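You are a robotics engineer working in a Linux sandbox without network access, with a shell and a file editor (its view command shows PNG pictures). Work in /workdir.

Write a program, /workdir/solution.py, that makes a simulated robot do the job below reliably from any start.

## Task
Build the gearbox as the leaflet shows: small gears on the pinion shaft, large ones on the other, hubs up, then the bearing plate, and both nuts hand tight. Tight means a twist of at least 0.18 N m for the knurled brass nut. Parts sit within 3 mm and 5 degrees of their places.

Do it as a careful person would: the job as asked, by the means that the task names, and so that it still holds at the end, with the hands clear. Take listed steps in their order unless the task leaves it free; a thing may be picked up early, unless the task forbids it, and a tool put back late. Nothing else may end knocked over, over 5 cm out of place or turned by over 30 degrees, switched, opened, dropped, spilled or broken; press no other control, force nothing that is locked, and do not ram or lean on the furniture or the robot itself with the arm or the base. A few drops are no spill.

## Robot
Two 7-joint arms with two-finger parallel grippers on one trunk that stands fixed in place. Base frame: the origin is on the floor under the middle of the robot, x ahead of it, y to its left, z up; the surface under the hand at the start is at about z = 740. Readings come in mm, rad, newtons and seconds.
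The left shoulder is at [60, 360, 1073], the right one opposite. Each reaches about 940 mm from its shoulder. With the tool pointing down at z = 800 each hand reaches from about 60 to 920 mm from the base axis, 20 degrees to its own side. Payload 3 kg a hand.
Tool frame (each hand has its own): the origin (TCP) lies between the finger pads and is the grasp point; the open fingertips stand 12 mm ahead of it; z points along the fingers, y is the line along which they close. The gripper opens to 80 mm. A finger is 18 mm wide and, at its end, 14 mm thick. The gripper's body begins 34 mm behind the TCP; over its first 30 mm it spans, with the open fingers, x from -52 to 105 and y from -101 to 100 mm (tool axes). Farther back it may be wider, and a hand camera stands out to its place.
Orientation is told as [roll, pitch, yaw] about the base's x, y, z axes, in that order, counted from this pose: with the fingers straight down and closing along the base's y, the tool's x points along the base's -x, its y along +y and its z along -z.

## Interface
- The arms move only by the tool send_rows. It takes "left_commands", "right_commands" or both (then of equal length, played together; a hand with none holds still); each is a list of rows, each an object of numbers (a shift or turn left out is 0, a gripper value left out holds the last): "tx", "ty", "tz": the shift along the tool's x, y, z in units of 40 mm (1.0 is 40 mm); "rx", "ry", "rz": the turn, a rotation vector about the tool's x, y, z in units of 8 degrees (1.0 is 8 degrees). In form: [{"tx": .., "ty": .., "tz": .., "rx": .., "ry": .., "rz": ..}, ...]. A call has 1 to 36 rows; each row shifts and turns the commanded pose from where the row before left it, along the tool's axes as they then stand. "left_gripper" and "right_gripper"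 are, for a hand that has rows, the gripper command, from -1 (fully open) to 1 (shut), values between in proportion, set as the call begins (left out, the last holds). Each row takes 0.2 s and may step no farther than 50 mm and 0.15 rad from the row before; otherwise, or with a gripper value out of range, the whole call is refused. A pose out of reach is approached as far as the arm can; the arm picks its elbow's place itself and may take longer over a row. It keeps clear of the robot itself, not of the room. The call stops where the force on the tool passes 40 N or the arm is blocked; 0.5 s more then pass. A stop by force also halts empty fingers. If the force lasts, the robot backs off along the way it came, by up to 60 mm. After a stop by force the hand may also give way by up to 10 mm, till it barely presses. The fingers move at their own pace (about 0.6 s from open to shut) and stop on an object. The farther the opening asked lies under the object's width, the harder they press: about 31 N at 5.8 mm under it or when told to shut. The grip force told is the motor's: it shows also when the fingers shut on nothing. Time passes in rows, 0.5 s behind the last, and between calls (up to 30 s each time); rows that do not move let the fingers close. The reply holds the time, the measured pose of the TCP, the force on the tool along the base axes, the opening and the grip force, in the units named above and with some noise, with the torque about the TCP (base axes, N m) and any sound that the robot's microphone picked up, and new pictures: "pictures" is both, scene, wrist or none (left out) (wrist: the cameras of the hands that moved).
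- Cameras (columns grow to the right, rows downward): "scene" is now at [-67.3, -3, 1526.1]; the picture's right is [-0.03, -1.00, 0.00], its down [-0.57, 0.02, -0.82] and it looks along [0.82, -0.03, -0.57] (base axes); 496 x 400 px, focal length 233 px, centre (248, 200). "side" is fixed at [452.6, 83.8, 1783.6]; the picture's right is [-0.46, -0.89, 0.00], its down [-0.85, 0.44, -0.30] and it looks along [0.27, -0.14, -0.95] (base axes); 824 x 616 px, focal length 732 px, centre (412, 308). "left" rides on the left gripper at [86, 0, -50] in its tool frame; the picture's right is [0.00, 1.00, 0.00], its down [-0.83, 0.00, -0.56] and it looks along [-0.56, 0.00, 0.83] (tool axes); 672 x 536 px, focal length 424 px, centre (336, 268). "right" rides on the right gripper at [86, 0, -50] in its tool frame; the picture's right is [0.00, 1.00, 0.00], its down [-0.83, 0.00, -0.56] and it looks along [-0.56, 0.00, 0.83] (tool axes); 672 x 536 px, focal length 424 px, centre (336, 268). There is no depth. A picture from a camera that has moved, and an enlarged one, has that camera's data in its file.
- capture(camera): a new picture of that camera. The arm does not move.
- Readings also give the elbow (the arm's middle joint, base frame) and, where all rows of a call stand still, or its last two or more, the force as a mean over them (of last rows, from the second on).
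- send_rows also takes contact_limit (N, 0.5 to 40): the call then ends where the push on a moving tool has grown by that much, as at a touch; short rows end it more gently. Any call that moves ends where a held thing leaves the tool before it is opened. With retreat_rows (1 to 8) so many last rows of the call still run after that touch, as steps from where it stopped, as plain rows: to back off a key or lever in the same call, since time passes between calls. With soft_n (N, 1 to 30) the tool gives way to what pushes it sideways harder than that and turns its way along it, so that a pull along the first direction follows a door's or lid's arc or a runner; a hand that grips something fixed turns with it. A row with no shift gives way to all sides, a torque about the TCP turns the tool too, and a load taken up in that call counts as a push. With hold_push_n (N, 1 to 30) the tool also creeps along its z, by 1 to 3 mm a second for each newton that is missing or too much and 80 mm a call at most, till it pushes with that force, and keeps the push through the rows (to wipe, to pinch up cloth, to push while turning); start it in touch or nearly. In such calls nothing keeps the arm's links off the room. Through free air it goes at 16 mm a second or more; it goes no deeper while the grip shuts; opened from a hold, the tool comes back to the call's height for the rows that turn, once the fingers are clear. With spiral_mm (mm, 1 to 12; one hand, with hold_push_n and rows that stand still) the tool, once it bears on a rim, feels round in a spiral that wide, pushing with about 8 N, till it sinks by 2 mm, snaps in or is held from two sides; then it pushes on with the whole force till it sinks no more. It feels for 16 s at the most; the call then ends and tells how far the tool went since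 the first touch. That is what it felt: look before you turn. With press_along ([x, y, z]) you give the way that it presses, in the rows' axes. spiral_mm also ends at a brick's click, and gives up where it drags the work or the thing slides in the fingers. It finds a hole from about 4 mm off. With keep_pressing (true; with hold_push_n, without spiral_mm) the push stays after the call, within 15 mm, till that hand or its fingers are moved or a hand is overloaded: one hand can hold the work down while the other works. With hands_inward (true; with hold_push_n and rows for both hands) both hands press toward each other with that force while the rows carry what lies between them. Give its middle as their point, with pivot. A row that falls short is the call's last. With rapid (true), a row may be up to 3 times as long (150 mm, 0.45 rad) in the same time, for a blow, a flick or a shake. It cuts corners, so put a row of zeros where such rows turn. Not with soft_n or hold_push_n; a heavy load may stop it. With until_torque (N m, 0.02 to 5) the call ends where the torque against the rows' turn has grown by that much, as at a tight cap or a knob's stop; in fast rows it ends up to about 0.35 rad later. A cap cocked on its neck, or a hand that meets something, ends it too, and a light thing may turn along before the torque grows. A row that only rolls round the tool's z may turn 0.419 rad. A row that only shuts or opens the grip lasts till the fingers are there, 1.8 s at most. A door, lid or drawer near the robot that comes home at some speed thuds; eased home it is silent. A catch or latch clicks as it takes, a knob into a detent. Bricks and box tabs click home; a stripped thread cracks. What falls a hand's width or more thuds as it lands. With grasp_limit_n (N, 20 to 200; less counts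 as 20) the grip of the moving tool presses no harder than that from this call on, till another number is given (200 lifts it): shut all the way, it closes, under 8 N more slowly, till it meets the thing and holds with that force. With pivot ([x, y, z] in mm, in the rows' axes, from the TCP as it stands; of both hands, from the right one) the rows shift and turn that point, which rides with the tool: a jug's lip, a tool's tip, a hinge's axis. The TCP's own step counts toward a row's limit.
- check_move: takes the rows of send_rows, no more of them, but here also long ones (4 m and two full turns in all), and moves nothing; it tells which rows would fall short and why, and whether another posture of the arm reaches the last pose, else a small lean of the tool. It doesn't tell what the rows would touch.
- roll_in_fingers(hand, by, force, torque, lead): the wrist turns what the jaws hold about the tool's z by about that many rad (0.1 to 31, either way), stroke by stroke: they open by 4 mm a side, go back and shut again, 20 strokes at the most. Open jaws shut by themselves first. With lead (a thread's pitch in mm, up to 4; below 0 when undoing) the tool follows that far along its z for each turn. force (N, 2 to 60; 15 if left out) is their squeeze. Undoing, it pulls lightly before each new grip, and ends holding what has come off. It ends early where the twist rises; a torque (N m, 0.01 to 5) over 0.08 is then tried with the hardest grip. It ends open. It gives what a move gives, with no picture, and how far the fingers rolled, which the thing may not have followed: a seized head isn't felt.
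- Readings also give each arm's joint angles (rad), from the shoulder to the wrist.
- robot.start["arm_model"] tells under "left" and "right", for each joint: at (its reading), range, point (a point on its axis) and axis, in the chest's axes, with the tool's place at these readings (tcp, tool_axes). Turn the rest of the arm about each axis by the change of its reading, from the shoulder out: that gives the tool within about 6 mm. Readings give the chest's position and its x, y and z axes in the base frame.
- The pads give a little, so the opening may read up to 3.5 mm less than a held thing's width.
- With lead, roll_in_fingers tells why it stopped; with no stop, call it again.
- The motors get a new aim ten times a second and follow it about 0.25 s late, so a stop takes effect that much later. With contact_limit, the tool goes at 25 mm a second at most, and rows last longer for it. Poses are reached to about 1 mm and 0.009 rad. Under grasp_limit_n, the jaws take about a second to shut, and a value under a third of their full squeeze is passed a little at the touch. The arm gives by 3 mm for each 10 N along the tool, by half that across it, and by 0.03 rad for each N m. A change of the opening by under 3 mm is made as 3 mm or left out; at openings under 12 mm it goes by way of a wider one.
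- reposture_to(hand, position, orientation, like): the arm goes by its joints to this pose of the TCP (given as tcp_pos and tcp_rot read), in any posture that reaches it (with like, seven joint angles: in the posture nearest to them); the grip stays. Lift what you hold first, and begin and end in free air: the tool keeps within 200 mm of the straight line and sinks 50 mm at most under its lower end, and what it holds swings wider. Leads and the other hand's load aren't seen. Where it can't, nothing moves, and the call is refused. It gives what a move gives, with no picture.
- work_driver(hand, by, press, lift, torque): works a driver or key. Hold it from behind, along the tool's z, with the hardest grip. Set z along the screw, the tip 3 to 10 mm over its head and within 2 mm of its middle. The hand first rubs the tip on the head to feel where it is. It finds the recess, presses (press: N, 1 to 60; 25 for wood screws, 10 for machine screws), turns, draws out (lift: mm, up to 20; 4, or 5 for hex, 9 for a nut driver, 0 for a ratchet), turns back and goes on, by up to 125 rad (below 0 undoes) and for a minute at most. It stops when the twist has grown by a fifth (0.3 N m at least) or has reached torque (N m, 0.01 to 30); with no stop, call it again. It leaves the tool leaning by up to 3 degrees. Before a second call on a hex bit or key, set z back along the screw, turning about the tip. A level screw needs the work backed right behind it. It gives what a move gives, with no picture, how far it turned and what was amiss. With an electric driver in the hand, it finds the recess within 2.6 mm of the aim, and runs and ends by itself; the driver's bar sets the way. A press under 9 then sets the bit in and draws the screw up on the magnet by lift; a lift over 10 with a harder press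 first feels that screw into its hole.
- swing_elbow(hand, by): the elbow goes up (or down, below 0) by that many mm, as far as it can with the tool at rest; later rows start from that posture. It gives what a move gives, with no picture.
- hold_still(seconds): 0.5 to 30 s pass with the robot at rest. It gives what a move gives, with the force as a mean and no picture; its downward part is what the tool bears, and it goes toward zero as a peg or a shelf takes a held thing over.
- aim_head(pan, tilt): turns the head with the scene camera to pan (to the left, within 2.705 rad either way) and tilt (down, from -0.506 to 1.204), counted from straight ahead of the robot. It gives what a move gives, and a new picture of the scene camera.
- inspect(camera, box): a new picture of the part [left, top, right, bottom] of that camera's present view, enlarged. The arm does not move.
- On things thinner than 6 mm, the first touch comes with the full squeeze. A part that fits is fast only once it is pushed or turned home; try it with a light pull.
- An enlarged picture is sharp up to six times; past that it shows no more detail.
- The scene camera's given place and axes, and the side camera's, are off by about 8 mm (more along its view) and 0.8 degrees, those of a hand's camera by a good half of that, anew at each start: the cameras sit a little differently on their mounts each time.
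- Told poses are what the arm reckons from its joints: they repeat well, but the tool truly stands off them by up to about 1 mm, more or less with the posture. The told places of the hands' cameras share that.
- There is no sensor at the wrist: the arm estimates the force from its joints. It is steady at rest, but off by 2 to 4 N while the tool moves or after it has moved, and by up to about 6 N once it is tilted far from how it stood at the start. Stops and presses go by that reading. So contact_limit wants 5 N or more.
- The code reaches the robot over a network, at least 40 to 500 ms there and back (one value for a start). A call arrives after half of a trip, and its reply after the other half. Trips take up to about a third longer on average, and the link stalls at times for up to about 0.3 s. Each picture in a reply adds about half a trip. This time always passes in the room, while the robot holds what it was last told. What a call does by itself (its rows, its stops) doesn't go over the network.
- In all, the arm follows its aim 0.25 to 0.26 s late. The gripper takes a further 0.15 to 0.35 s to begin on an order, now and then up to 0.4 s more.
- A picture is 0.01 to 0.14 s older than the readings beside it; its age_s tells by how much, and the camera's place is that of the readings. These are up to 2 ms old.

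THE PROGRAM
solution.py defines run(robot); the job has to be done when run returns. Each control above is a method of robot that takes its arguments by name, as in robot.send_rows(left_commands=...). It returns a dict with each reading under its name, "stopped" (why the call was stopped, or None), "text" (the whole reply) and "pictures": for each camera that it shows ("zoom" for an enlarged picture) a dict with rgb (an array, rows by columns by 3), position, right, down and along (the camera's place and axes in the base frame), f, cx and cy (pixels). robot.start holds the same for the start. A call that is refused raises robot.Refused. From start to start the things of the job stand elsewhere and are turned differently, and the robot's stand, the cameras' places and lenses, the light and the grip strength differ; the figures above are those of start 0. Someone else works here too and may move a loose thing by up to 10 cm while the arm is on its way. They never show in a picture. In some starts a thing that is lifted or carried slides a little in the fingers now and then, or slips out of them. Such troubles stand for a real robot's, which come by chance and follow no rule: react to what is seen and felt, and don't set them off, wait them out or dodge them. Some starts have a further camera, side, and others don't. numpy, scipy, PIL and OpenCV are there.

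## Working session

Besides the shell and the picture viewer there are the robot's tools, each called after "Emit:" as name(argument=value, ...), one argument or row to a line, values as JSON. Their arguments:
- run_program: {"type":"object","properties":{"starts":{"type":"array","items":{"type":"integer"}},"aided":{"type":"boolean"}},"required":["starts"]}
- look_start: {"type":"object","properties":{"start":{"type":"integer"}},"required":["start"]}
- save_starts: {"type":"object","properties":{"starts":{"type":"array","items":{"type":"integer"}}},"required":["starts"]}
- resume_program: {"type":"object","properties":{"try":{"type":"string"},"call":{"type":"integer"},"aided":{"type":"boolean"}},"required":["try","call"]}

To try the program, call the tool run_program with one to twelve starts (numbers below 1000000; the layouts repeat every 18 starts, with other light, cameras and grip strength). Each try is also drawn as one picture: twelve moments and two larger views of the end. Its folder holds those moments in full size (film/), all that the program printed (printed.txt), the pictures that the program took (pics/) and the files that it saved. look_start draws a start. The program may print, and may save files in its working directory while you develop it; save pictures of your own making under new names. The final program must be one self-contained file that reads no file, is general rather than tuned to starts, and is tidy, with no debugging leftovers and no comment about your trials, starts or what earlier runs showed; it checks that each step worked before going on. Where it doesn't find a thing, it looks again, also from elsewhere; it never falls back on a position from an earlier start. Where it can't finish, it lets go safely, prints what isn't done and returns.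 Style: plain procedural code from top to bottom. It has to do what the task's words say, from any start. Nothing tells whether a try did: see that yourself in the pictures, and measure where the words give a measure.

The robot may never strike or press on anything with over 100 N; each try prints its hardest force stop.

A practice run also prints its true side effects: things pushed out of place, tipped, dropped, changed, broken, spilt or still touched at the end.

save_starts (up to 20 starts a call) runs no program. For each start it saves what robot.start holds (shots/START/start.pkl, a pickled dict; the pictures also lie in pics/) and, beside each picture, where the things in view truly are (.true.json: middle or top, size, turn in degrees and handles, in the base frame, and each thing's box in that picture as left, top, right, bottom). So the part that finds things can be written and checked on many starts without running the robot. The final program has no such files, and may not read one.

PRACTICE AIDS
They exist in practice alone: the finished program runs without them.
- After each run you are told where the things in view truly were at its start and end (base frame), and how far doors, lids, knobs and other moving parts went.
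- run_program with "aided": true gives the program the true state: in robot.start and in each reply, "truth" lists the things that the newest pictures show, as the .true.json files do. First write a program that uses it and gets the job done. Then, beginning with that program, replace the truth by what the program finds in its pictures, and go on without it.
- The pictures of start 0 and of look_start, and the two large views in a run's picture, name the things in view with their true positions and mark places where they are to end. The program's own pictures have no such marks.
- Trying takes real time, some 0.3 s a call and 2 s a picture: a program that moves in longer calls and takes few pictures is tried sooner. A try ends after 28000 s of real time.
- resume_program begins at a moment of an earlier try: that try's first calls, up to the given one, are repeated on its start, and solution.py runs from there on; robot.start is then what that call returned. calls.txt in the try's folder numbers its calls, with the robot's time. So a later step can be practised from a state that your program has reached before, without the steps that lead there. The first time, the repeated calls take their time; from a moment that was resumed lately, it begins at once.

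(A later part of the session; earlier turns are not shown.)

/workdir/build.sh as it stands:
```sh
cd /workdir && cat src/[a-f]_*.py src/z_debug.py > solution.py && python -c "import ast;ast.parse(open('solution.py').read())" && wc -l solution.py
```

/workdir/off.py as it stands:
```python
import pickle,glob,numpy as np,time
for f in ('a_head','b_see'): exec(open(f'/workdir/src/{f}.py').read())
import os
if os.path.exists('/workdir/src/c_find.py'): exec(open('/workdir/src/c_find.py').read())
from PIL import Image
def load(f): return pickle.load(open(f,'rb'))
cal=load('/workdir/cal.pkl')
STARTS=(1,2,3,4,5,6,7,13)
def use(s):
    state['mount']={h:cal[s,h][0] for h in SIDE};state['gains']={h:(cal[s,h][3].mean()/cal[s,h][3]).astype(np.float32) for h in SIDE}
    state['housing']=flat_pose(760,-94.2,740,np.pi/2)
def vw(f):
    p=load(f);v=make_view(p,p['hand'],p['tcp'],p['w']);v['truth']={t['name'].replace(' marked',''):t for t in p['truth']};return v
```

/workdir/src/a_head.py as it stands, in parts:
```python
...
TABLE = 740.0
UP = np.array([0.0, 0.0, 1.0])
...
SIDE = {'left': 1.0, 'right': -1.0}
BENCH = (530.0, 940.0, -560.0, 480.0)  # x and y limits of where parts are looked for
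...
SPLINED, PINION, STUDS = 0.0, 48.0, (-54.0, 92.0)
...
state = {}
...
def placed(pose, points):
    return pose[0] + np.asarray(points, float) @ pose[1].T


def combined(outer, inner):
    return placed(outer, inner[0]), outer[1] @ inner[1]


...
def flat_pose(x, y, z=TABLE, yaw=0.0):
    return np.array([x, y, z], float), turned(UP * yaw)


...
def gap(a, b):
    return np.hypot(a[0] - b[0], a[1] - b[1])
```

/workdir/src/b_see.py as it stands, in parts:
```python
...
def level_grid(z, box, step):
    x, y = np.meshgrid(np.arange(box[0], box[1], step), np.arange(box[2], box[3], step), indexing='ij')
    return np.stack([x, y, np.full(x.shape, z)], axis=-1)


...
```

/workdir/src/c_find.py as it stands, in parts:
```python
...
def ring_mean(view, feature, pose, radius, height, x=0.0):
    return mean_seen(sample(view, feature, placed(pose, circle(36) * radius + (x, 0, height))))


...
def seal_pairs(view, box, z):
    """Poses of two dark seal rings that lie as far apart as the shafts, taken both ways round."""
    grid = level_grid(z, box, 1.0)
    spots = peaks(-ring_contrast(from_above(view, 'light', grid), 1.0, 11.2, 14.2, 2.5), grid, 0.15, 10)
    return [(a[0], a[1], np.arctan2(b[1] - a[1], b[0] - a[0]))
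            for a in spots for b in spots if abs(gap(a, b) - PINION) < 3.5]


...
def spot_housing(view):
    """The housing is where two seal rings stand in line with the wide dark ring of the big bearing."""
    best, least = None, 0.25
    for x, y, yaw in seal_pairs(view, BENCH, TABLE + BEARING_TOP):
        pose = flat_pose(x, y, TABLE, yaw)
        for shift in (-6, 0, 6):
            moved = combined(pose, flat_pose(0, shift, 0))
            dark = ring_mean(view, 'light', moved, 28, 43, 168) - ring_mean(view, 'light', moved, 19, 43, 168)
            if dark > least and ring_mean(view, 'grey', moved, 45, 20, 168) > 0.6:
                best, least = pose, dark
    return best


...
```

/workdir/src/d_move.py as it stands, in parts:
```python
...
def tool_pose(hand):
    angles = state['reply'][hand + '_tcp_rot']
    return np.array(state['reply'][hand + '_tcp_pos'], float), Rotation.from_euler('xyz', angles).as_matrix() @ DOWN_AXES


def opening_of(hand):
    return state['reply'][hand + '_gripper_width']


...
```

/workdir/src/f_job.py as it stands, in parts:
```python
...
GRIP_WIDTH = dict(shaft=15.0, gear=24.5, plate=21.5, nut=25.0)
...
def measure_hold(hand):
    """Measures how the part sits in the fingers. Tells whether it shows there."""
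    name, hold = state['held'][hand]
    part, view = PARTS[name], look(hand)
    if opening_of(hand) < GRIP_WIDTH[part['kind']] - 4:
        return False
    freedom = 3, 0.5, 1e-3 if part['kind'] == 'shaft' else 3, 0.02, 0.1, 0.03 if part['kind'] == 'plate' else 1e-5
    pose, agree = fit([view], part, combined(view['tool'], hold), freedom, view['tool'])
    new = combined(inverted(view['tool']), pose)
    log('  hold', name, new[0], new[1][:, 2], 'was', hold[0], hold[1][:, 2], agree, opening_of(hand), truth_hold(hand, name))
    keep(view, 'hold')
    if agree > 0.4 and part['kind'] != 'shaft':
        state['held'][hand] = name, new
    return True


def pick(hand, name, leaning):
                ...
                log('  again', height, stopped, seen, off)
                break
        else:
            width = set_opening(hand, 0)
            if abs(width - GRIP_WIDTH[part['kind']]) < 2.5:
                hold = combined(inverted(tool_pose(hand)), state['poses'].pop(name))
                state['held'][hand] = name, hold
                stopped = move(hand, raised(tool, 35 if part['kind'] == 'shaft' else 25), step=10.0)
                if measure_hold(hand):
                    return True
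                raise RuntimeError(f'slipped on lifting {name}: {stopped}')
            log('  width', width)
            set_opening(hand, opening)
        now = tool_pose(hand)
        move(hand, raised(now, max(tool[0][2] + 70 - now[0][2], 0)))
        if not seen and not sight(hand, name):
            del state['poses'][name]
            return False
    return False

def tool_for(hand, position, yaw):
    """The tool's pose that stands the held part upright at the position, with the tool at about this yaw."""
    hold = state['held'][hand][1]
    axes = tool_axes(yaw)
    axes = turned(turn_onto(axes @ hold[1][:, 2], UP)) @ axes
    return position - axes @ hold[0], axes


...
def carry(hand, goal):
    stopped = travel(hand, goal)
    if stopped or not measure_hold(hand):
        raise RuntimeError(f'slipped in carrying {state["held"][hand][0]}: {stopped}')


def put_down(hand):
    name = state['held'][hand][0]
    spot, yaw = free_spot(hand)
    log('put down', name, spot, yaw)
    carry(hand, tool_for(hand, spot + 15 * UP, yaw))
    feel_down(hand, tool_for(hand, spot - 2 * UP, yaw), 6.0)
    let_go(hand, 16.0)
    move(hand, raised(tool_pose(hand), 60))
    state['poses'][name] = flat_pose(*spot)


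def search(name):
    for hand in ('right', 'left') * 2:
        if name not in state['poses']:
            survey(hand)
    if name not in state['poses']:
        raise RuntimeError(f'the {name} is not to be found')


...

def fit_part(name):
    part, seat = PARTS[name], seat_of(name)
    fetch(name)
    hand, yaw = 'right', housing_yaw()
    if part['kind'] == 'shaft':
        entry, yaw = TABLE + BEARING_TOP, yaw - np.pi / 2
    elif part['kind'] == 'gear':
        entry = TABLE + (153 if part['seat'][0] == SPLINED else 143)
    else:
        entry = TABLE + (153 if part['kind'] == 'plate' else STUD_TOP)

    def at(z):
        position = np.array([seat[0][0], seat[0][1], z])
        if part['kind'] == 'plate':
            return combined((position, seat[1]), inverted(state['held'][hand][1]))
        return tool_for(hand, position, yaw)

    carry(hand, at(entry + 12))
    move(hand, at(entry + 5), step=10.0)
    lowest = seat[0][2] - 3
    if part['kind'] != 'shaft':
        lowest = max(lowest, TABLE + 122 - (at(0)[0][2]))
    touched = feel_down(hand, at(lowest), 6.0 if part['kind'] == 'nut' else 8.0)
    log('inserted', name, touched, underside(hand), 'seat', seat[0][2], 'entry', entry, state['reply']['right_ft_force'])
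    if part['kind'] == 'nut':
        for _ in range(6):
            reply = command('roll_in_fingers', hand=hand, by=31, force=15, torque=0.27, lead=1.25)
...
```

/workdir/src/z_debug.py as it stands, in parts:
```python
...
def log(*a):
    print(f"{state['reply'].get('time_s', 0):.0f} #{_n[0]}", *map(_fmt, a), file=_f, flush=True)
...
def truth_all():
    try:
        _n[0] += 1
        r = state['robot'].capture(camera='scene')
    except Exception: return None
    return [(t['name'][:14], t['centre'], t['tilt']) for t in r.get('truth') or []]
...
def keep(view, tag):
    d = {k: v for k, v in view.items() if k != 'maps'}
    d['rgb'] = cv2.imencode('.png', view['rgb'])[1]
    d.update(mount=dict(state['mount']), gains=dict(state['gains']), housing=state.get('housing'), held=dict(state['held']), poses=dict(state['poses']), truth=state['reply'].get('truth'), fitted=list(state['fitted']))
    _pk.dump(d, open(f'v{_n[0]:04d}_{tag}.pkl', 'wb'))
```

```bash
cd /workdir && cat runs/012_start1/log.txt; ls runs/012_start1/pics; cat > t5.py <<'E'
exec(open('off.py').read())
for s in STARTS:
    use(s);state['mount']={h:np.zeros(6) for h in SIDE};state['gains']={h:np.ones(3) for h in SIDE}
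    for k in ('right_ov1','right_c0','left_c0'):
        v=vw(f'runs/011_start{s}/{k}.pkl');o=[]
        for x,y,yaw in seal_pairs(v,BENCH,788.):
            pose=flat_pose(x,y,TABLE,yaw)
            if abs(y+94)<10 and x>730: o.append(np.round([x,y,yaw,ring_mean(v,'light',pose,28,43,168)-ring_mean(v,'light',pose,19,43,168),ring_mean(v,'grey',pose,45,20,168)],2))
        print(s,k,o,spot_housing(v) is not None)
E
python t5.py
```

```text
19 #11 FAILED the housing is not to be found
21 #13 ((pinion shaft (887.0 -235.0 804.0) 0) (splined shaft (890.0 -305.0 809.0) 0) (large red mark (609.0 -213.0 749.0) 0) (large yellow m (698.0 169.0 749.0) 0) (small yellow m (629.0 -318.0 749.0) 0) (large green ma (780.0 -245.0 749.0) 0) (small green ma (581.0 186.0 749.0) 0) (large blue mar (786.0 -346.0 749.0) 0) (small blue mar (714.0 327.0 749.0) 0) (bearing plate (644.0 -37.0 746.0) 0) (knurled brass  (580.0 -33.0 747.0) 0) (knurled brass  (773.0 150.0 747.0) 0) (shaft block (888.0 -270.0 752.0) 0) (leaflet (1058.0 74.0 873.0) 0))
000_left.json
000_left.png
000_right.json
000_right.png
000_scene.json
000_scene.png
000_side.json
000_side.png
003_right.json
003_right.png
006_right.json
006_right.png
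009_right.json
009_right.png
011_right.json
011_right.png
014_right.json
014_right.png
016_scene.json
016_scene.png
1 right_ov1 [array([ 7.72e+02, -9.10e+01,  1.57e+00,  1.30e-01,  7.50e-01])] False
1 right_c0 [array([ 7.67e+02, -9.00e+01,  1.57e+00,  6.00e-02,  7.70e-01])] False
1 left_c0 [array([ 7.51e+02, -9.30e+01,  1.57e+00,  9.40e-01,  7.40e-01])] True
2 right_ov1 [array([ 7.53e+02, -9.20e+01,  1.57e+00,  6.50e-01,  8.50e-01])] True
2 right_c0 [array([ 7.57e+02, -9.30e+01,  1.57e+00,  5.60e-01,  8.80e-01])] True
2 left_c0 [array([761.  , -90.  ,   1.57,   0.91,   0.93])] True
3 right_ov1 [] False
3 right_c0 [array([ 7.62e+02, -1.01e+02,  1.57e+00, -1.00e-02,  8.60e-01])] False
3 left_c0 [array([761.  , -96.  ,   1.57,   0.96,   0.95])] True
4 right_ov1 [array([761.  , -95.  ,   1.57,   0.96,   0.95])] True
4 right_c0 [array([762.  , -96.  ,   1.59,   0.98,   0.93])] True
4 left_c0 [array([759.  , -96.  ,   1.57,   0.76,   0.89])] True
5 right_ov1 [array([ 7.69e+02, -1.00e+02,  1.57e+00,  3.60e-01,  9.10e-01])] True
5 right_c0 [array([ 7.66e+02, -9.90e+01,  1.57e+00,  3.50e-01,  9.30e-01])] True
5 left_c0 [array([758.  , -87.  ,   1.59,   1.13,   0.88])] True
6 right_ov1 [array([762.  , -98.  ,   1.57,   0.93,   0.91])] True
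6 right_c0 [array([762.  , -97.  ,   1.59,   0.85,   0.91])] True
6 left_c0 [array([ 7.58e+02, -9.50e+01,  1.55e+00,  5.80e-01,  8.20e-01])] True
7 right_ov1 [array([757.  , -92.  ,   1.57,   0.85,   0.89])] True
7 right_c0 [array([760.  , -93.  ,   1.57,   0.97,   0.94])] True
7 left_c0 [array([762.  , -94.  ,   1.57,   0.98,   0.94])] True
13 right_ov1 [array([759.  , -91.  ,   1.57,   0.76,   0.79])] True
13 right_c0 [array([763.  , -91.  ,   1.57,   0.82,   0.84])] True
13 left_c0 [array([762.  , -92.  ,   1.57,   1.01,   0.9 ])] True
```

```bash
cd /workdir && python - <<'E'
s=open('src/c_find.py').read()
s=s.replace('''        for shift in (-6, 0, 6):
            moved = combined(pose, flat_pose(0, shift, 0))
''','''        for shift in level_grid(0.0, (-16, 17, -8, 9), 4.0).reshape(-1, 3):
            moved = placed(pose, shift), pose[1]
''').replace("abs(gap(a, b) - PINION) < 3.5","abs(gap(a, b) - PINION) < 5.5").replace("best, least = None, 0.25\n    for x, y, yaw in seal","best, least = None, 0.35\n    for x, y, yaw in seal")
s=s.replace("ring_mean(view, 'grey', moved, 45, 20, 168) > 0.6","ring_mean(view, 'grey', moved, 45, 20, 168) > 0.5")
open('src/c_find.py','w').write(s)
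E
python t5.py | grep -c True; sh build.sh
```

```text
24
1082 solution.py
```

Emit:
run_program(
  starts=[1],
  aided=true,
)

```text
start 1: the program ran to its end; ended at 319 s after 155 calls; force stops 0; side effects: none; picture: runs/013_start1/film.png
truly, at the start (base frame, mm): pinion shaft middle [887.0, -235.0, 804.0], turned -87.0 degrees; splined shaft middle [890.0, -305.0, 809.0], turned -87.0 degrees; large red marked gear middle [609.0, -213.0, 749.0], turned -58.0 degrees; large yellow marked gear middle [698.0, 169.0, 749.0], turned -106.0 degrees; small yellow marked gear middle [629.0, -318.0, 749.0], turned 63.0 degrees; large green marked gear middle [780.0, -245.0, 749.0], turned -171.0 degrees; small green marked gear middle [581.0, 186.0, 749.0], turned 140.0 degrees; large blue marked gear middle [786.0, -346.0, 749.0], turned -142.0 degrees; small blue marked gear middle [714.0, 327.0, 749.0], turned 152.0 degrees; bearing plate middle [644.0, -37.0, 746.0], turned -98.0 degrees; knurled brass nut middle [580.0, -33.0, 747.0], turned 10.0 degrees; knurled brass nut middle [773.0, 150.0, 747.0], turned 13.0 degrees; shaft block middle [888.0, -270.0, 752.0], turned -87.0 degrees
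truly, at the end (base frame, mm): pinion shaft middle [760.0, -46.0, 827.0], turned -87.0 degrees; splined shaft middle [760.0, -94.0, 832.0], turned -83.0 degrees; large red marked gear middle [760.0, -94.0, 800.0], turned -19.0 degrees; large yellow marked gear middle [760.0, -94.0, 818.0], turned -55.0 degrees; small yellow marked gear middle [760.0, -46.0, 818.0], turned 124.0 degrees; large green marked gear middle [780.0, -244.0, 749.0], turned -174.0 degrees; small green marked gear middle [581.0, 186.0, 749.0], turned 140.0 degrees; large blue marked gear middle [786.0, -346.0, 749.0], turned -142.0 degrees; small blue marked gear middle [714.0, 327.0, 749.0], turned 152.0 degrees; bearing plate middle [644.0, -37.0, 746.0], turned -98.0 degrees; knurled brass nut middle [580.0, -33.0, 747.0], turned 10.0 degrees; knurled brass nut middle [773.0, 150.0, 747.0], turned 13.0 degrees; shaft block middle [888.0, -270.0, 752.0], turned -87.0 degrees; leaflet middle [1058.0, 74.0, 873.0], turned -90.0 degrees
Not done: slipped in carrying large green gear: stopped in row 3 (right hand): the held thing left the tool; the commanded pose is now the measured one
```

```bash
cd /workdir && cut -c1-260 runs/013_start1/log.txt
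```

```text
25 #13 calibrate right [-3.26 -4.64 7.80 0.008 -0.006 0.003] [759.8 -94.3 740.0] 1.000
58 #28 calibrate left [0.978 5.65 -2.10 -0.006 -0.003 0.001] [759.9 -94.5 740.0] 1.000
84 #39 poses {large red gear: [608.9 -213.1 740.0], small yellow gear: [628.8 -318.7 740.0], large green gear: [780.2 -244.9 740.0], large blue gear: [786.0 -346.0 740.0], first nut: [580.9 -34.9 740.0], bearing plate: [642.2 -57.1 740.0], large yellow gear: [
84 #39 pick right splined shaft [888.8 -305.4 855.0] (-0.049 [-0.015 -0.300 0.000]) room 20.0 33.0
99 #47   hold splined shaft [25.3 -0.108 104.7] [-0.241 0.001 -0.971] was [31.4 0.067 103.1] [-0.295 -0.002 -0.956] 1.000 14.60 (TRUE (([13.58 0.499 44.7] 0)))
104 #49   hold splined shaft [26.4 0.453 104.2] [-0.259 -0.005 -0.966] was [31.4 0.067 103.1] [-0.295 -0.002 -0.956] 0.925 14.60 (TRUE (([13.69 -0.000 44.8] 0)))
107 #51 inserted splined shaft False 771.0 seat 771.0 entry 788.0 (-0.100 -1.70 4.30)
114 #55   seated splined shaft (((760.0 -94.0 832.0) -84.0 0))
114 #55 pick right pinion shaft [886.6 -235.2 845.0] (0.035 [0.011 -0.300 0.000]) room 30.0 33.0
129 #63   hold pinion shaft [23.3 0.054 94.0] [-0.251 0.002 -0.968] was [28.1 0.374 92.8] [-0.295 -0.000 -0.956] 0.947 14.80 (TRUE (([12.19 -0.270 38.8] 0)))
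135 #65   hold pinion shaft [22.7 0.076 93.9] [-0.253 -0.001 -0.967] was [28.1 0.374 92.8] [-0.295 -0.000 -0.956] 0.861 14.80 (TRUE (([11.93 0.699 39.6] 0)))
139 #67 inserted pinion shaft True 771.3 seat 771.0 entry 788.0 (-2.80 -1.40 2.00)
145 #71   seated pinion shaft (((760.0 -46.0 827.0) -90.0 0))
145 #71 pick right large red gear [608.9 -213.1 763.0] (0.847 [0.000 -0.000 0.000]) room 30.0 42.5
149 #73   sight large red gear [609.2 -213.0 740.0] 1.000
154 #75   sight large red gear [609.1 -213.2 740.0] 0.966
158 #77   sight large red gear [609.0 -213.2 740.0] 0.918
163 #80   hold large red gear [1.14 -0.178 22.6] [0.004 0.002 -1.000] was [-0.276 0.409 22.7] [0.000 0.003 -1.000] 0.900 23.8 (TRUE (([0.216 -0.127 13.90] 0)))
168 #82   hold large red gear [0.751 0.058 22.7] [0.004 -0.000 -1.000] was [1.14 -0.178 22.6] [0.004 0.002 -1.000] 0.913 23.8 (TRUE (([0.606 -0.371 13.61] 0)))
173 #84 inserted large red gear False 838.8 seat 791.0 entry 893.0 (-2.00 -0.300 -1.40)
181 #88   seated large red gear (((760.0 -94.0 800.0) -19.00 0))
184 #89 pick left large yellow gear [698.6 167.5 763.0] (-0.578 [0.000 -0.000 0.000]) room 13.00 42.5
189 #91   sight large yellow gear [698.7 167.7 740.0] 1.000
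194 #93   sight large yellow gear [698.8 167.9 740.0] 1.000
197 #95   sight large yellow gear [698.7 167.9 740.0] 0.981
202 #98   hold large yellow gear [0.004 0.295 22.4] [0.006 0.003 -1.000] was [-0.279 0.073 22.2] [-0.002 0.000 -1.000] 0.923 23.8 (TRUE (([0.368 1.06 13.00] 0)))
202 #98 put down large yellow gear [600.0 100.0 740.0] -0.578
206 #100   hold large yellow gear [0.038 0.384 22.2] [0.008 0.001 -1.000] was [0.004 0.295 22.4] [0.006 0.003 -1.000] 0.908 23.8 (TRUE (([0.420 1.25 13.01] 1)))
215 #104 pick right large yellow gear [600.0 100.0 763.0] (0.791 [0.000 -0.000 0.000]) room 11.04 42.5
220 #106   sight large yellow gear [599.8 100.5 740.0] 0.993
225 #108   sight large yellow gear [599.7 100.7 740.0] 0.962
229 #110   sight large yellow gear [599.7 100.5 740.0] 1.000
234 #113   hold large yellow gear [0.711 0.048 22.6] [-0.003 -0.001 -1.000] was [0.385 0.607 22.7] [-0.002 -0.002 -1.000] 1.000 25.2 (TRUE (([-0.467 -0.187 13.50] 0)))
239 #115   hold large yellow gear [0.745 0.112 22.5] [-0.004 -0.001 -1.000] was [0.711 0.048 22.6] [-0.003 -0.001 -1.000] 1.000 25.2 (TRUE (([-0.127 0.126 13.40] 0)))
244 #117 inserted large yellow gear False 839.6 seat 809.0 entry 893.0 (-0.800 -1.80 -0.700)
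252 #121   seated large yellow gear (((760.0 -94.0 818.0) -56.0 0))
252 #121 pick right small yellow gear [628.8 -318.7 763.0] (0.758 [0.000 -0.000 0.000]) room 30.0 42.5
256 #123   sight small yellow gear [628.7 -318.9 740.0] 0.872
261 #125   sight small yellow gear [628.7 -318.9 740.0] 0.000
261 #125   again 22 False True 66.8
263 #126 pick right small yellow gear [656.1 -379.8 763.0] (0.752 [0.000 -0.000 0.000]) room 30.0 42.5
266 #128   sight small yellow gear [656.5 -379.5 740.0] 0.962
270 #130   sight small yellow gear [656.4 -379.8 740.0] 1.000
274 #132   sight small yellow gear [656.4 -379.5 740.0] 1.000
278 #135   hold small yellow gear [0.343 -0.092 22.0] [0.002 0.000 -1.000] was [-0.249 -0.246 22.3] [-0.001 0.002 -1.000] 1.000 23.8 (TRUE (([-0.202 -0.089 12.90] 0)))
284 #137   hold small yellow gear [0.864 0.239 21.8] [-0.005 -0.001 -1.000] was [0.343 -0.092 22.0] [0.002 0.000 -1.000] 1.000 23.8 (TRUE (([-0.168 -0.426 13.20] 0)))
289 #139 inserted small yellow gear False 838.8 seat 809.0 entry 883.0 (-0.500 -2.80 0.400)
297 #143   seated small yellow gear (((760.0 -46.0 818.0) 124.0 0))
297 #143 pick right large green gear [780.2 -244.9 763.0] (1.04 [0.000 -0.000 0.000]) room 13.59 42.5
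302 #145   sight large green gear [780.1 -245.0 740.0] 1.000
307 #147   sight large green gear [779.7 -245.1 740.0] 0.992
310 #149   sight large green gear [779.9 -245.2 740.0] 1.000
315 #152   hold large green gear [0.730 0.352 22.7] [-0.001 -0.000 -1.000] was [0.842 -0.760 22.7] [-0.002 0.002 -1.000] 0.985 25.6 (TRUE (([0.020 0.583 13.40] 0)))
316 #153    STOP send_rows stopped in row 3 (right hand): the held thing left the tool; the commanded pose is now the measured one ((481.3 400.0 999.3) (778.9 -245.3 852.9))
316 #153 FAILED slipped in carrying large green gear: stopped in row 3 (right hand): the held thing left the tool; the commanded pose is now the measured one
318 #155 ((pinion shaft (760.0 -46.0 827.0) 0) (splined shaft (760.0 -94.0 832.0) 0) (large red mark (760.0 -94.0 800.0) 0) (large yellow m (760.0 -94.0 818.0) 0) (small yellow m (760.0 -46.0 818.0) 0) (large green ma (780.0 -244.0 749.0) 0) (small green ma (5
```

```bash
cd /workdir && python - <<'E'
s=open('src/f_job.py').read()
s=s.replace('''                if measure_hold(hand):
                    return True
                raise RuntimeError(f'slipped on lifting {name}: {stopped}')
''','''                return measure_hold(hand)
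''')
s=s.replace('''    if opening_of(hand) < GRIP_WIDTH[part['kind']] - 4:
        return False
''','''    if opening_of(hand) < GRIP_WIDTH[part['kind']] - 4:
        del state['held'][hand]
        log('LOST', name, tool_pose(hand)[0], [t for t in truth_all() if name.split()[1] in t[0] or 'nut' in name and 'brass' in t[0]])
        keep(view, 'lost')
        return False
''')
s=s.replace('''    if stopped or not measure_hold(hand):
        raise RuntimeError(f'slipped in carrying {state["held"][hand][0]}: {stopped}')
''','''    held = measure_hold(hand)
    if stopped and held:
        raise RuntimeError(f'stopped in carrying {state["held"][hand][0]}: {stopped}')
    return held
''')
s=s.replace('''    carry(hand, tool_for(hand, spot + 15 * UP, yaw))
''','''    if not carry(hand, tool_for(hand, spot + 15 * UP, yaw)):
        return
''')
s=s.replace('''    carry(hand, at(entry + 12))
''','''    if not carry(hand, at(entry + 12)):
        return
''')
s=s.replace('''            fit_part(name)
''','''            for _ in range(5):
                if name not in state['fitted']:
                    fit_part(name)
''')
open('src/f_job.py','w').write(s)
E
sh build.sh
```

```text
1089 solution.py
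```

Emit:
run_program(
  starts=[1,2,3,4,5,6,7,8],
  aided=true,
)

```text
start 1: the program ran to its end; ended at 474 s after 224 calls; force stops 0; side effects: none; picture: runs/014_start1/film.png
truly, at the start (base frame, mm): pinion shaft middle [887.0, -235.0, 804.0], turned -87.0 degrees; splined shaft middle [890.0, -305.0, 809.0], turned -87.0 degrees; large red marked gear middle [609.0, -213.0, 749.0], turned -58.0 degrees; large yellow marked gear middle [698.0, 169.0, 749.0], turned -106.0 degrees; small yellow marked gear middle [629.0, -318.0, 749.0], turned 63.0 degrees; large green marked gear middle [780.0, -245.0, 749.0], turned -171.0 degrees; small green marked gear middle [581.0, 186.0, 749.0], turned 140.0 degrees; large blue marked gear middle [786.0, -346.0, 749.0], turned -142.0 degrees; small blue marked gear middle [714.0, 327.0, 749.0], turned 152.0 degrees; bearing plate middle [644.0, -37.0, 746.0], turned -98.0 degrees; knurled brass nut middle [580.0, -33.0, 747.0], turned 10.0 degrees; knurled brass nut middle [773.0, 150.0, 747.0], turned 13.0 degrees; shaft block middle [888.0, -270.0, 752.0], turned -87.0 degrees
truly, at the end (base frame, mm): pinion shaft middle [760.0, -46.0, 827.0], turned -86.0 degrees; splined shaft middle [760.0, -94.0, 832.0], turned -81.0 degrees; large red marked gear middle [760.0, -94.0, 800.0], turned -19.0 degrees; large yellow marked gear middle [760.0, -94.0, 818.0], turned -56.0 degrees; small yellow marked gear middle [760.0, -46.0, 818.0], turned 101.0 degrees; large green marked gear middle [760.0, -94.0, 836.0], turned -142.0 degrees; small green marked gear middle [760.0, -46.0, 836.0], turned -168.0 degrees; large blue marked gear middle [760.0, -94.0, 854.0], turned -97.0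 degrees; small blue marked gear middle [760.0, -46.0, 854.0], turned -158.0 degrees; bearing plate middle [644.0, -37.0, 746.0], turned -98.0 degrees; knurled brass nut middle [580.0, -33.0, 747.0], turned 10.0 degrees; knurled brass nut middle [773.0, 150.0, 747.0], turned 13.0 degrees; shaft block middle [888.0, -270.0, 752.0], turned -88.0 degrees; leaflet middle [1058.0, 74.0, 873.0], turned -90.0 degrees
Not done: no hand can get at the bearing plate

start 2: the program ran to its end; ended at 1045 s after 340 calls; force stops 0; side effects: none; picture: runs/014_start2/film.png
truly, at the start (base frame, mm): pinion shaft middle [844.0, -264.0, 804.0], turned -73.0 degrees; splined shaft middle [864.0, -330.0, 809.0], turned -73.0 degrees; large red marked gear middle [605.0, -259.0, 749.0], turned -48.0 degrees; large yellow marked gear middle [711.0, 165.0, 749.0], turned -76.0 degrees; small yellow marked gear middle [577.0, -361.0, 749.0], turned 85.0 degrees; large green marked gear middle [719.0, -245.0, 749.0], turned -136.0 degrees; small green marked gear middle [610.0, 206.0, 749.0], turned 101.0 degrees; large blue marked gear middle [725.0, -373.0, 749.0], turned 167.0 degrees; small blue marked gear middle [750.0, 320.0, 749.0], turned 140.0 degrees; bearing plate middle [625.0, -40.0, 746.0], turned -94.0 degrees; knurled brass nut middle [663.0, 96.0, 747.0], turned 0.0 degrees; knurled brass nut middle [757.0, 246.0, 747.0], turned -9.0 degrees; shaft block middle [854.0, -297.0, 752.0], turned -73.0 degrees
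truly, at the end (base frame, mm): pinion shaft middle [760.0, -46.0, 827.0], turned -74.0 degrees; splined shaft middle [760.0, -94.0, 832.0], turned -75.0 degrees; large red marked gear middle [760.0, -94.0, 800.0], turned -4.0 degrees; large yellow marked gear middle [760.0, -94.0, 818.0], turned -33.0 degrees; small yellow marked gear middle [760.0, -46.0, 818.0], turned 121.0 degrees; large green marked gear middle [760.0, -94.0, 836.0], turned -90.0 degrees; small green marked gear middle [760.0, -46.0, 836.0], turned 153.0 degrees; large blue marked gear middle [760.0, -94.0, 854.0], turned -150.0 degrees; small blue marked gear middle [760.0, -46.0, 854.0], turned -174.0 degrees; bearing plate middle [760.0, -75.0, 870.0], turned -90.0 degrees; knurled brass nut middle [760.0, -2.0, 881.0], turned -67.0 degrees; knurled brass nut middle [760.0, -148.0, 881.0], turned -136.0 degrees

start 3: the program ran to its end; ended at 947 s after 340 calls; force stops 0; side effects: none; picture: runs/014_start3/film.png
truly, at the start (base frame, mm): pinion shaft middle [848.0, -287.0, 804.0], turned -105.0 degrees; splined shaft middle [830.0, -354.0, 809.0], turned -105.0 degrees; large red marked gear middle [617.0, -287.0, 749.0], turned -60.0 degrees; large yellow marked gear middle [728.0, 180.0, 749.0], turned -128.0 degrees; small yellow marked gear middle [622.0, -428.0, 749.0], turned 104.0 degrees; large green marked gear middle [728.0, -263.0, 749.0], turned -121.0 degrees; small green marked gear middle [594.0, 200.0, 749.0], turned 121.0 degrees; large blue marked gear middle [698.0, -392.0, 749.0], turned 177.0 degrees; small blue marked gear middle [624.0, 312.0, 749.0], turned 120.0 degrees; bearing plate middle [589.0, -43.0, 746.0], turned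 -80.0 degrees; knurled brass nut middle [625.0, 102.0, 747.0], turned -19.0 degrees; knurled brass nut middle [706.0, 267.0, 747.0], turned 18.0 degrees
truly, at the end (base frame, mm): pinion shaft middle [760.0, -46.0, 827.0], turned -103.0 degrees; splined shaft middle [760.0, -94.0, 832.0], turned -104.0 degrees; large red marked gear middle [760.0, -94.0, 800.0], turned -24.0 degrees; large yellow marked gear middle [760.0, -94.0, 818.0], turned -75.0 degrees; small yellow marked gear middle [760.0, -46.0, 818.0], turned 158.0 degrees; large green marked gear middle [760.0, -94.0, 836.0], turned -78.0 degrees; small green marked gear middle [760.0, -46.0, 836.0], turned 152.0 degrees; large blue marked gear middle [760.0, -94.0, 854.0], turned -140.0 degrees; small blue marked gear middle [760.0, -46.0, 854.0], turned 159.0 degrees; bearing plate middle [760.0, -75.0, 870.0], turned -90.0 degrees; knurled brass nut middle [760.0, -148.0, 881.0], turned -169.0 degrees; knurled brass nut middle [760.0, -2.0, 881.0], turned -113.0 degrees; shaft block middle [839.0, -320.0, 752.0], turned -105.0 degrees

start 4: the program ran to its end; ended at 968 s after 533 calls; force stops 0; side effects: none; picture: runs/014_start4/film.png
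truly, at the start (base frame, mm): pinion shaft middle [869.0, -232.0, 804.0], turned -117.0 degrees; splined shaft middle [837.0, -294.0, 809.0], turned -117.0 degrees; large red marked gear middle [604.0, -246.0, 749.0], turned -57.0 degrees; large yellow marked gear middle [716.0, 205.0, 749.0], turned -122.0 degrees; small yellow marked gear middle [723.0, -315.0, 749.0], turned 101.0 degrees; large green marked gear middle [732.0, -218.0, 749.0], turned -138.0 degrees; small green marked gear middle [574.0, 162.0, 749.0], turned 131.0 degrees; large blue marked gear middle [788.0, -403.0, 749.0], turned 175.0 degrees; small blue marked gear middle [574.0, 254.0, 749.0], turned 152.0 degrees; bearing plate middle [630.0, -28.0, 746.0], turned -104.0 degrees; knurled brass nut middle [680.0, 125.0, 747.0], turned 6.0 degrees; knurled brass nut middle [792.0, 191.0, 747.0], turned -1.0 degrees; shaft block middle [853.0, -263.0, 752.0], turned -117.0 degrees
truly, at the end (base frame, mm): pinion shaft middle [760.0, -46.0, 827.0], turned -132.0 degrees; splined shaft middle [760.0, -94.0, 832.0], turned -115.0 degrees; large red marked gear middle [760.0, -94.0, 800.0], turned -12.0 degrees; large yellow marked gear middle [760.0, -94.0, 818.0], turned -67.0 degrees; small yellow marked gear middle [760.0, -45.0, 818.0], turned 168.0 degrees; large green marked gear middle [760.0, -94.0, 836.0], turned -112.0 degrees; small green marked gear middle [760.0, -46.0, 836.0], turned -173.0 degrees; large blue marked gear middle [760.0, -94.0, 854.0], turned -139.0 degrees; small blue marked gear middle [760.0, -46.0, 854.0], turned -156.0 degrees; bearing plate middle [760.0, -75.0, 870.0], turned -90.0 degrees; knurled brass nut middle [680.0, 125.0, 747.0], turned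 6.0 degrees; knurled brass nut middle [760.0, -148.0, 881.0], turned -164.0 degrees; leaflet middle [1065.0, -55.0, 873.0], turned -85.0 degrees; shaft block middle [853.0, -263.0, 752.0], turned -118.0 degrees
Not done: the second nut will not stay in the fingers

start 5: the program ran to its end; ended at 437 s after 241 calls; force stops 0; side effects: none; picture: runs/014_start5/film.png
truly, at the start (base frame, mm): pinion shaft middle [866.0, -289.0, 804.0], turned -95.0 degrees; splined shaft middle [860.0, -359.0, 809.0], turned -95.0 degrees; large red marked gear middle [617.0, -220.0, 749.0], turned -68.0 degrees; large yellow marked gear middle [709.0, 176.0, 749.0], turned -86.0 degrees; small yellow marked gear middle [658.0, -422.0, 749.0], turned 111.0 degrees; large green marked gear middle [728.0, -232.0, 749.0], turned -144.0 degrees; small green marked gear middle [621.0, 168.0, 749.0], turned 122.0 degrees; large blue marked gear middle [739.0, -384.0, 749.0], turned 164.0 degrees; small blue marked gear middle [572.0, 252.0, 749.0], turned 155.0 degrees; bearing plate middle [588.0, -26.0, 746.0], turned -92.0 degrees; knurled brass nut middle [652.0, 51.0, 747.0], turned 15.0 degrees; knurled brass nut middle [731.0, 281.0, 747.0], turned 0.0 degrees
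truly, at the end (base frame, mm): pinion shaft middle [760.0, -46.0, 827.0], turned -91.0 degrees; splined shaft middle [760.0, -94.0, 832.0], turned -96.0 degrees; large red marked gear middle [760.0, -94.0, 800.0], turned -29.0 degrees; large yellow marked gear middle [760.0, -94.0, 818.0], turned -43.0 degrees; small yellow marked gear middle [760.0, -46.0, 818.0], turned 164.0 degrees; large green marked gear middle [760.0, -94.0, 836.0], turned -99.0 degrees; small green marked gear middle [760.0, -46.0, 836.0], turned -175.0 degrees; large blue marked gear middle [760.0, -94.0, 854.0], turned -162.0 degrees; small blue marked gear middle [760.0, -46.0, 854.0], turned -158.0 degrees; bearing plate middle [760.0, -75.0, 870.0], turned -90.0 degrees; knurled brass nut middle [652.0, 51.0, 747.0], turned 15.0 degrees; knurled brass nut middle [731.0, 281.0, 747.0], turned 0.0 degrees; shaft block middle [863.0, -324.0, 752.0], turned -95.0 degrees; leaflet middle [1050.0, -132.0, 873.0], turned -82.0 degrees
Not done: no hand can get at the first nut

start 6: the program ran to its end; ended at 734 s after 296 calls; force stops 0; side effects: none; picture: runs/014_start6/film.png
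truly, at the start (base frame, mm): pinion shaft middle [848.0, -262.0, 804.0], turned -88.0 degrees; splined shaft middle [851.0, -332.0, 809.0], turned -88.0 degrees; large red marked gear middle [610.0, -239.0, 749.0], turned -86.0 degrees; large yellow marked gear middle [740.0, 202.0, 749.0], turned -95.0 degrees; small yellow marked gear middle [710.0, -437.0, 749.0], turned 88.0 degrees; large green marked gear middle [715.0, -208.0, 749.0], turned -137.0 degrees; small green marked gear middle [653.0, 92.0, 749.0], turned 99.0 degrees; large blue marked gear middle [729.0, -348.0, 749.0], turned -137.0 degrees; small blue marked gear middle [592.0, 286.0, 749.0], turned 168.0 degrees; bearing plate middle [581.0, -60.0, 746.0], turned -74.0 degrees; knurled brass nut middle [672.0, 162.0, 747.0], turned 16.0 degrees; knurled brass nut middle [842.0, 118.0, 747.0], turned 8.0 degrees; shaft block middle [849.0, -297.0, 752.0], turned -88.0 degrees
truly, at the end (base frame, mm): pinion shaft middle [760.0, -46.0, 827.0], turned -88.0 degrees; splined shaft middle [760.0, -94.0, 832.0], turned -89.0 degrees; large red marked gear middle [760.0, -94.0, 800.0], turned -39.0 degrees; large yellow marked gear middle [760.0, -94.0, 818.0], turned -51.0 degrees; small yellow marked gear middle [760.0, -46.0, 818.0], turned 136.0 degrees; large green marked gear middle [760.0, -94.0, 836.0], turned -108.0 degrees; small green marked gear middle [760.0, -46.0, 836.0], turned 54.0 degrees; large blue marked gear middle [760.0, -94.0, 854.0], turned -94.0 degrees; small blue marked gear middle [760.0, -46.0, 854.0], turned -157.0 degrees; bearing plate middle [760.0, -75.0, 870.0], turned -90.0 degrees; knurled brass nut middle [760.0, -148.0, 881.0], turned -113.0 degrees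; knurled brass nut middle [842.0, 118.0, 747.0], turned 8.0 degrees; shaft block middle [849.0, -297.0, 752.0], turned -88.0 degrees; leaflet middle [1062.0, 41.0, 873.0], turned -85.0 degrees
Not done: no hand can get at the second nut

start 7: the program ran to its end; ended at 896 s after 322 calls; force stops 0; side effects: none; picture: runs/014_start7/film.png
truly, at the start (base frame, mm): pinion shaft middle [844.0, -318.0, 804.0], turned -78.0 degrees; splined shaft middle [859.0, -386.0, 809.0], turned -78.0 degrees; large red marked gear middle [621.0, -278.0, 749.0], turned -81.0 degrees; large yellow marked gear middle [700.0, 175.0, 749.0], turned -91.0 degrees; small yellow marked gear middle [611.0, -364.0, 749.0], turned 130.0 degrees; large green marked gear middle [738.0, -245.0, 749.0], turned -118.0 degrees; small green marked gear middle [609.0, 217.0, 749.0], turned 101.0 degrees; large blue marked gear middle [736.0, -395.0, 749.0], turned -142.0 degrees; small blue marked gear middle [724.0, 280.0, 749.0], turned 141.0 degrees; bearing plate middle [615.0, -134.0, 746.0], turned -59.0 degrees; knurled brass nut middle [640.0, 29.0, 747.0], turned 19.0 degrees; knurled brass nut middle [794.0, 275.0, 747.0], turned -27.0 degrees
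truly, at the end (base frame, mm): pinion shaft middle [760.0, -46.0, 827.0], turned -81.0 degrees; splined shaft middle [760.0, -94.0, 832.0], turned -77.0 degrees; large red marked gear middle [760.0, -94.0, 800.0], turned -42.0 degrees; large yellow marked gear middle [760.0, -94.0, 818.0], turned -65.0 degrees; small yellow marked gear middle [760.0, -46.0, 818.0], turned -175.0 degrees; large green marked gear middle [760.0, -94.0, 836.0], turned -66.0 degrees; small green marked gear middle [760.0, -46.0, 836.0], turned 157.0 degrees; large blue marked gear middle [760.0, -94.0, 854.0], turned -96.0 degrees; small blue marked gear middle [760.0, -46.0, 854.0], turned -158.0 degrees; bearing plate middle [760.0, -75.0, 870.0], turned -90.0 degrees; knurled brass nut middle [736.0, -152.0, 783.0], turned -129.0 degrees; knurled brass nut middle [760.0, -2.0, 881.0], turned -145.0 degrees

start 8: the program ran to its end; ended at 768 s after 292 calls; force stops 0; side effects: none; picture: runs/014_start8/film.png
truly, at the start (base frame, mm): pinion shaft middle [841.0, -244.0, 804.0], turned -95.0 degrees; splined shaft middle [835.0, -314.0, 809.0], turned -95.0 degrees; large red marked gear middle [622.0, -242.0, 749.0], turned -53.0 degrees; large yellow marked gear middle [706.0, 182.0, 749.0], turned -89.0 degrees; small yellow marked gear middle [623.0, -345.0, 749.0], turned 112.0 degrees; large green marked gear middle [735.0, -238.0, 749.0], turned -161.0 degrees; small green marked gear middle [602.0, 210.0, 749.0], turned 136.0 degrees; large blue marked gear middle [725.0, -377.0, 749.0], turned -157.0 degrees; small blue marked gear middle [716.0, 302.0, 749.0], turned 157.0 degrees; bearing plate middle [573.0, -37.0, 746.0], turned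 -81.0 degrees; knurled brass nut middle [688.0, 13.0, 747.0], turned 21.0 degrees; knurled brass nut middle [778.0, 220.0, 747.0], turned -13.0 degrees; shaft block middle [838.0, -279.0, 752.0], turned -95.0 degrees
truly, at the end (base frame, mm): pinion shaft middle [760.0, -46.0, 827.0], turned -102.0 degrees; splined shaft middle [760.0, -94.0, 832.0], turned -95.0 degrees; large red marked gear middle [760.0, -94.0, 800.0], turned -4.0 degrees; large yellow marked gear middle [760.0, -94.0, 818.0], turned -35.0 degrees; small yellow marked gear middle [760.0, -46.0, 818.0], turned 147.0 degrees; large green marked gear middle [760.0, -94.0, 836.0], turned -114.0 degrees; small green marked gear middle [760.0, -46.0, 836.0], turned -173.0 degrees; large blue marked gear middle [760.0, -94.0, 854.0], turned -111.0 degrees; small blue marked gear middle [760.0, -46.0, 854.0], turned -156.0 degrees; bearing plate middle [760.0, -75.0, 870.0], turned -90.0 degrees; knurled brass nut middle [688.0, 13.0, 747.0], turned 21.0 degrees; knurled brass nut middle [760.0, -148.0, 881.0], turned -168.0 degrees; shaft block middle [838.0, -279.0, 752.0], turned -95.0 degrees; leaflet middle [1060.0, -143.0, 873.0], turned -78.0 degrees
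Not done: no hand can get at the second nut
```

```bash
cd /workdir && for s in 1 2 3 4 5 6 7 8; do echo "== $s"; grep -E "LOST|again|width|SOUND|FAILED|STOP" runs/014_start$s/log.txt | grep -v "left the tool" | cut -c1-170 | head -12; done; echo; cat > holds.py <<'E'
import sys,re,glob,numpy as np
for f in sorted(glob.glob(sys.argv[1])):
    for l in open(f):
        m=re.search(r'hold (.*?) \[(.*?)\] \[(.*?)\] was \[(.*?)\] \[(.*?)\] (\S+) (\S+) \(TRUE (.*)',l)
        if not m: continue
        a,b,c,d=[np.array(m.group(i).split(),float) for i in (2,3,4,5)]
        tilt=re.findall(r'\] (\d+)\)',m.group(8))
        if 'shaft' in m.group(1): bad=any(int(t)>1 for t in tilt)
        else: bad=np.abs(a-c).max()>1.6 or np.abs(b-d).max()>.03 or float(m.group(6))<.6
        if bad: print(f.split('/')[1][4:],l.strip()[:220])
E
python holds.py 'runs/014*/log.txt' | head -40
```

```text
== 1
471 #222 FAILED no hand can get at the bearing plate
== 2
396 #192   again 22 False False 0.000
778 #293    STOP roll_in_fingers the twist at the wrist rose to the torque asked for ((480.7 400.0 1000.1) (759.4 -147.8 895.4))
798 #301   again 22 False False 0.000
820 #315 LOST second nut [630.1 110.2 770.3] ((knurled brass  (632.0 109.0 747.0) 0) (knurled brass  (760.0 -148.0 881.0) 0))
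1037 #336    STOP roll_in_fingers the twist at the wrist rose to the torque asked for ((480.8 398.9 999.6) (759.5 -1.80 894.5))
== 3
133 #83 LOST large red gear [616.1 -287.7 846.6] ((large red mark (617.0 -286.0 749.0) 0))
180 #109   again 22 False True 57.7
392 #236 LOST small blue gear [571.2 208.2 788.1] ((large blue mar (760.0 -94.0 854.0) 0) (small blue mar (571.0 208.0 749.0) 0))
697 #298    STOP roll_in_fingers the twist at the wrist rose to the torque asked for ((480.8 399.7 999.3) (760.5 -148.4 898.1))
732 #319   again 70 None True 4.10
940 #336    STOP roll_in_fingers the twist at the wrist rose to the torque asked for ((481.2 398.7 999.9) (760.0 -2.40 893.9))
== 4
628 #271    STOP roll_in_fingers the twist at the wrist rose to the torque asked for ((480.5 401.1 999.6) (760.2 -148.3 897.4))
646 #281   again 0 False False 0.000
657 #289   again 0 False False 0.000
668 #297   again 0 False False 0.000
678 #305   again 0 False False 0.000
688 #313   again 0 False False 0.000
699 #321   again 0 False False 0.000
709 #329   again 0 False False 0.000
719 #337   again 0 False False 0.000
729 #345   again 0 False False 0.000
740 #353   again 0 False False 0.000
750 #361   again 0 False False 0.000
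== 5
434 #239 FAILED no hand can get at the first nut
== 6
359 #207   again 70 None True 53.9
727 #291    STOP roll_in_fingers the twist at the wrist rose to the torque asked for ((480.0 399.8 1000.3) (760.2 -147.4 894.5))
731 #294 FAILED no hand can get at the second nut
== 7
185 #93   again 22 False False 0.000
501 #250   again 0 True True 0.216
586 #282    STOP roll_in_fingers the grip shut on nothing ((480.4 399.6 999.7) (759.4 -145.1 900.9))
888 #318    STOP roll_in_fingers the twist at the wrist rose to the torque asked for ((480.0 401.0 999.0) (759.8 -2.10 894.8))
== 8
761 #287    STOP roll_in_fingers the twist at the wrist rose to the torque asked for ((480.4 400.2 999.6) (760.0 -148.1 895.1))
765 #290 FAILED no hand can get at the second nut

start2 525 #255   hold bearing plate [24.9 0.718 18.48] [-0.006 -0.097 -0.995] was [24.8 0.989 17.30] [-0.010 -0.140 -0.990] 0.821 20.9 (TRUE (([5.62 -0.056 12.99] 5)))
start2 858 #331   hold second nut [1.98 -0.141 11.91] [-0.049 -0.003 -0.999] was [1.52 -0.192 13.46] [0.018 -0.003 -1.000] 0.293 24.5 (TRUE (([-0.403 -0.997 11.60] 1)))
start3 311 #187   hold small green gear [-0.661 0.160 23.0] [0.003 -0.001 -1.000] was [-0.661 0.160 23.0] [0.003 -0.001 -1.000] 0.000 23.4 (TRUE (([-1.13 -0.166 18.19] 0)))
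start7 204 #104   hold large yellow gear [0.235 0.705 22.1] [0.003 -0.002 -1.000] was [0.778 -1.12 22.4] [0.003 0.003 -1.000] 0.986 25.4 (TRUE (([0.278 -1.17 13.60] 0)))
```

```bash
cd /workdir && grep -A22 "seated bearing" runs/014_start7/log.txt | cut -c1-200; grep -A12 "seated first" runs/014_start4/log.txt | cut -c1-200; grep -h "inserted" runs/014*/log.txt | grep -v "gear False" | cut -d' ' -f3-7 | tr '\n' ';'; ls runs/014_start4/pics | sed -n '330,340p'; sed -n '279,281p' runs/014_start4/calls.txt | cut -c1-200
```

```text
533 #268   seated bearing plate (((760.0 -75.0 870.0) -90.0 0))
533 #268 pick right first nut [638.0 30.6 755.0] (3.28 [0.000 -0.000 0.000]) room 10.00 43.0
541 #270   sight first nut [639.7 29.1 740.0] 0.887
546 #272   sight first nut [639.6 28.8 740.0] 0.811
549 #274   sight first nut [640.2 29.0 740.0] 0.868
553 #277   hold first nut [1.80 0.205 13.80] [0.022 -0.001 -1.000] was [0.799 0.175 15.00] [0.000 0.003 -1.000] 0.951 24.5 (TRUE (([-0.495 -0.092 7.50] 0)))
559 #279   hold first nut [2.88 -0.145 13.98] [-0.005 -0.003 -1.000] was [1.80 0.205 13.80] [0.022 -0.001 -1.000] 0.976 24.5 (TRUE (([0.439 -0.383 7.71] 1)))
562 #281 inserted first nut True 889.5 seat 874.0 entry 890.0 (-0.400 1.50 2.90)
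586 #282    STOP roll_in_fingers the grip shut on nothing ((480.4 399.6 999.7) (759.4 -145.1 900.9))
586 #282   roll the grip shut on nothing 3.14 [759.4 -145.1 900.9]
591 #285   seated first nut (((736.0 -152.0 783.0) -129.0 90) ((794.0 275.0 747.0) -27.0 0))
595 #286 pick left second nut [793.1 275.5 755.0] (-0.000 [0.000 -0.000 0.000]) room 30.0 43.0
600 #288   sight second nut [792.9 276.1 740.0] 0.830
604 #290   sight second nut [792.8 275.9 740.0] 0.981
608 #292   sight second nut [792.9 276.0 740.0] 1.000
612 #295   hold second nut [0.914 0.351 15.11] [0.012 -0.002 -1.000] was [0.295 0.251 15.40] [-0.003 -0.000 -1.000] 1.000 25.0 (TRUE (([0.222 -0.901 8.30] 0)))
612 #295 put down second nut [630.0 150.0 740.0] -0.003
616 #297   hold second nut [2.21 0.502 13.82] [0.006 -0.006 -1.000] was [0.914 0.351 15.11] [0.012 -0.002 -1.000] 1.000 25.0 (TRUE (([0.112 -0.474 8.70] 1)))
624 #301 pick right second nut [630.0 150.0 755.0] (0.315 [0.000 -0.000 0.000]) room 11.43 43.0
630 #303   sight second nut [631.6 148.3 740.0] 0.811
635 #305   sight second nut [631.4 148.1 740.0] 0.811
638 #307   sight second nut [631.5 148.2 740.0] 0.887
643 #310   hold second nut [1.19 -0.136 15.62] [0.013 0.008 -1.000] was [0.159 0.914 16.30] [-0.002 -0.000 -1.000] 0.951 24.4 (TRUE (([-0.911 0.325 8.70] 0)))
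633 #274   seated first nut (((680.0 125.0 747.0) 6.00 0) ((760.0 -148.0 881.0) -164.0 0))
636 #275 pick left second nut [679.0 124.4 756.3] (-0.649 [-0.091 -0.119 0.000]) room 10.70 43.0
640 #277   sight second nut [679.4 124.8 740.0] 0.943
644 #279   sight second nut [679.6 125.1 740.0] 0.755
646 #281   sight second nut [679.1 125.6 740.0] 0.635
646 #281   again 0 False False 0.000
648 #283   sight second nut [679.6 124.9 740.0] 0.942
648 #283 pick left second nut [679.3 125.1 756.3] (-0.648 [-0.091 -0.120 0.000]) room 11.08 43.0
650 #285   sight second nut [679.6 124.9 740.0] 0.981
654 #287   sight second nut [679.3 125.0 740.0] 0.717
657 #289   sight second nut [679.3 125.4 740.0] 0.604
657 #289   again 0 False False 0.000
660 #291   sight second nut [679.5 125.0 740.0] 0.887
inserted splined shaft True 771.0;inserted pinion shaft False 771.1;inserted small blue gear True;inserted splined shaft False 771.0;inserted pinion shaft False 771.2;inserted small blue gear True;inserted bearing plate True 865.0;inserted first nut True 889.4;inserted second nut True 892.9;inserted splined shaft False 770.8;inserted pinion shaft False 770.7;inserted bearing plate False 864.3;inserted first nut True 889.0;inserted second nut True 887.9;inserted splined shaft False 771.0;inserted pinion shaft False 770.9;inserted large blue gear True;inserted bearing plate True 887.0;inserted first nut True 888.9;inserted splined shaft False 771.1;inserted pinion shaft False 771.2;inserted small blue gear True;inserted bearing plate True 864.8;inserted splined shaft True 771.2;inserted pinion shaft False 771.4;inserted large blue gear True;inserted bearing plate True 865.1;inserted first nut True 887.8;inserted splined shaft False 770.8;inserted pinion shaft False 771.1;inserted small blue gear True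;inserted bearing plate True 865.7;inserted first nut True 889.5;inserted second nut True 888.2;inserted splined shaft False 771.0;inserted pinion shaft False 771.1;inserted large blue gear True;inserted bearing plate True 865.0;inserted first nut True 886.8;453_left.png
455_left.json
455_left.png
457_left.json
457_left.png
459_left.json
459_left.png
461_left.json
461_left.png
463_left.json
463_left.png
279 643.5 s send_rows
280 645.4 s send_rows
281 646.1 s send_rows
```

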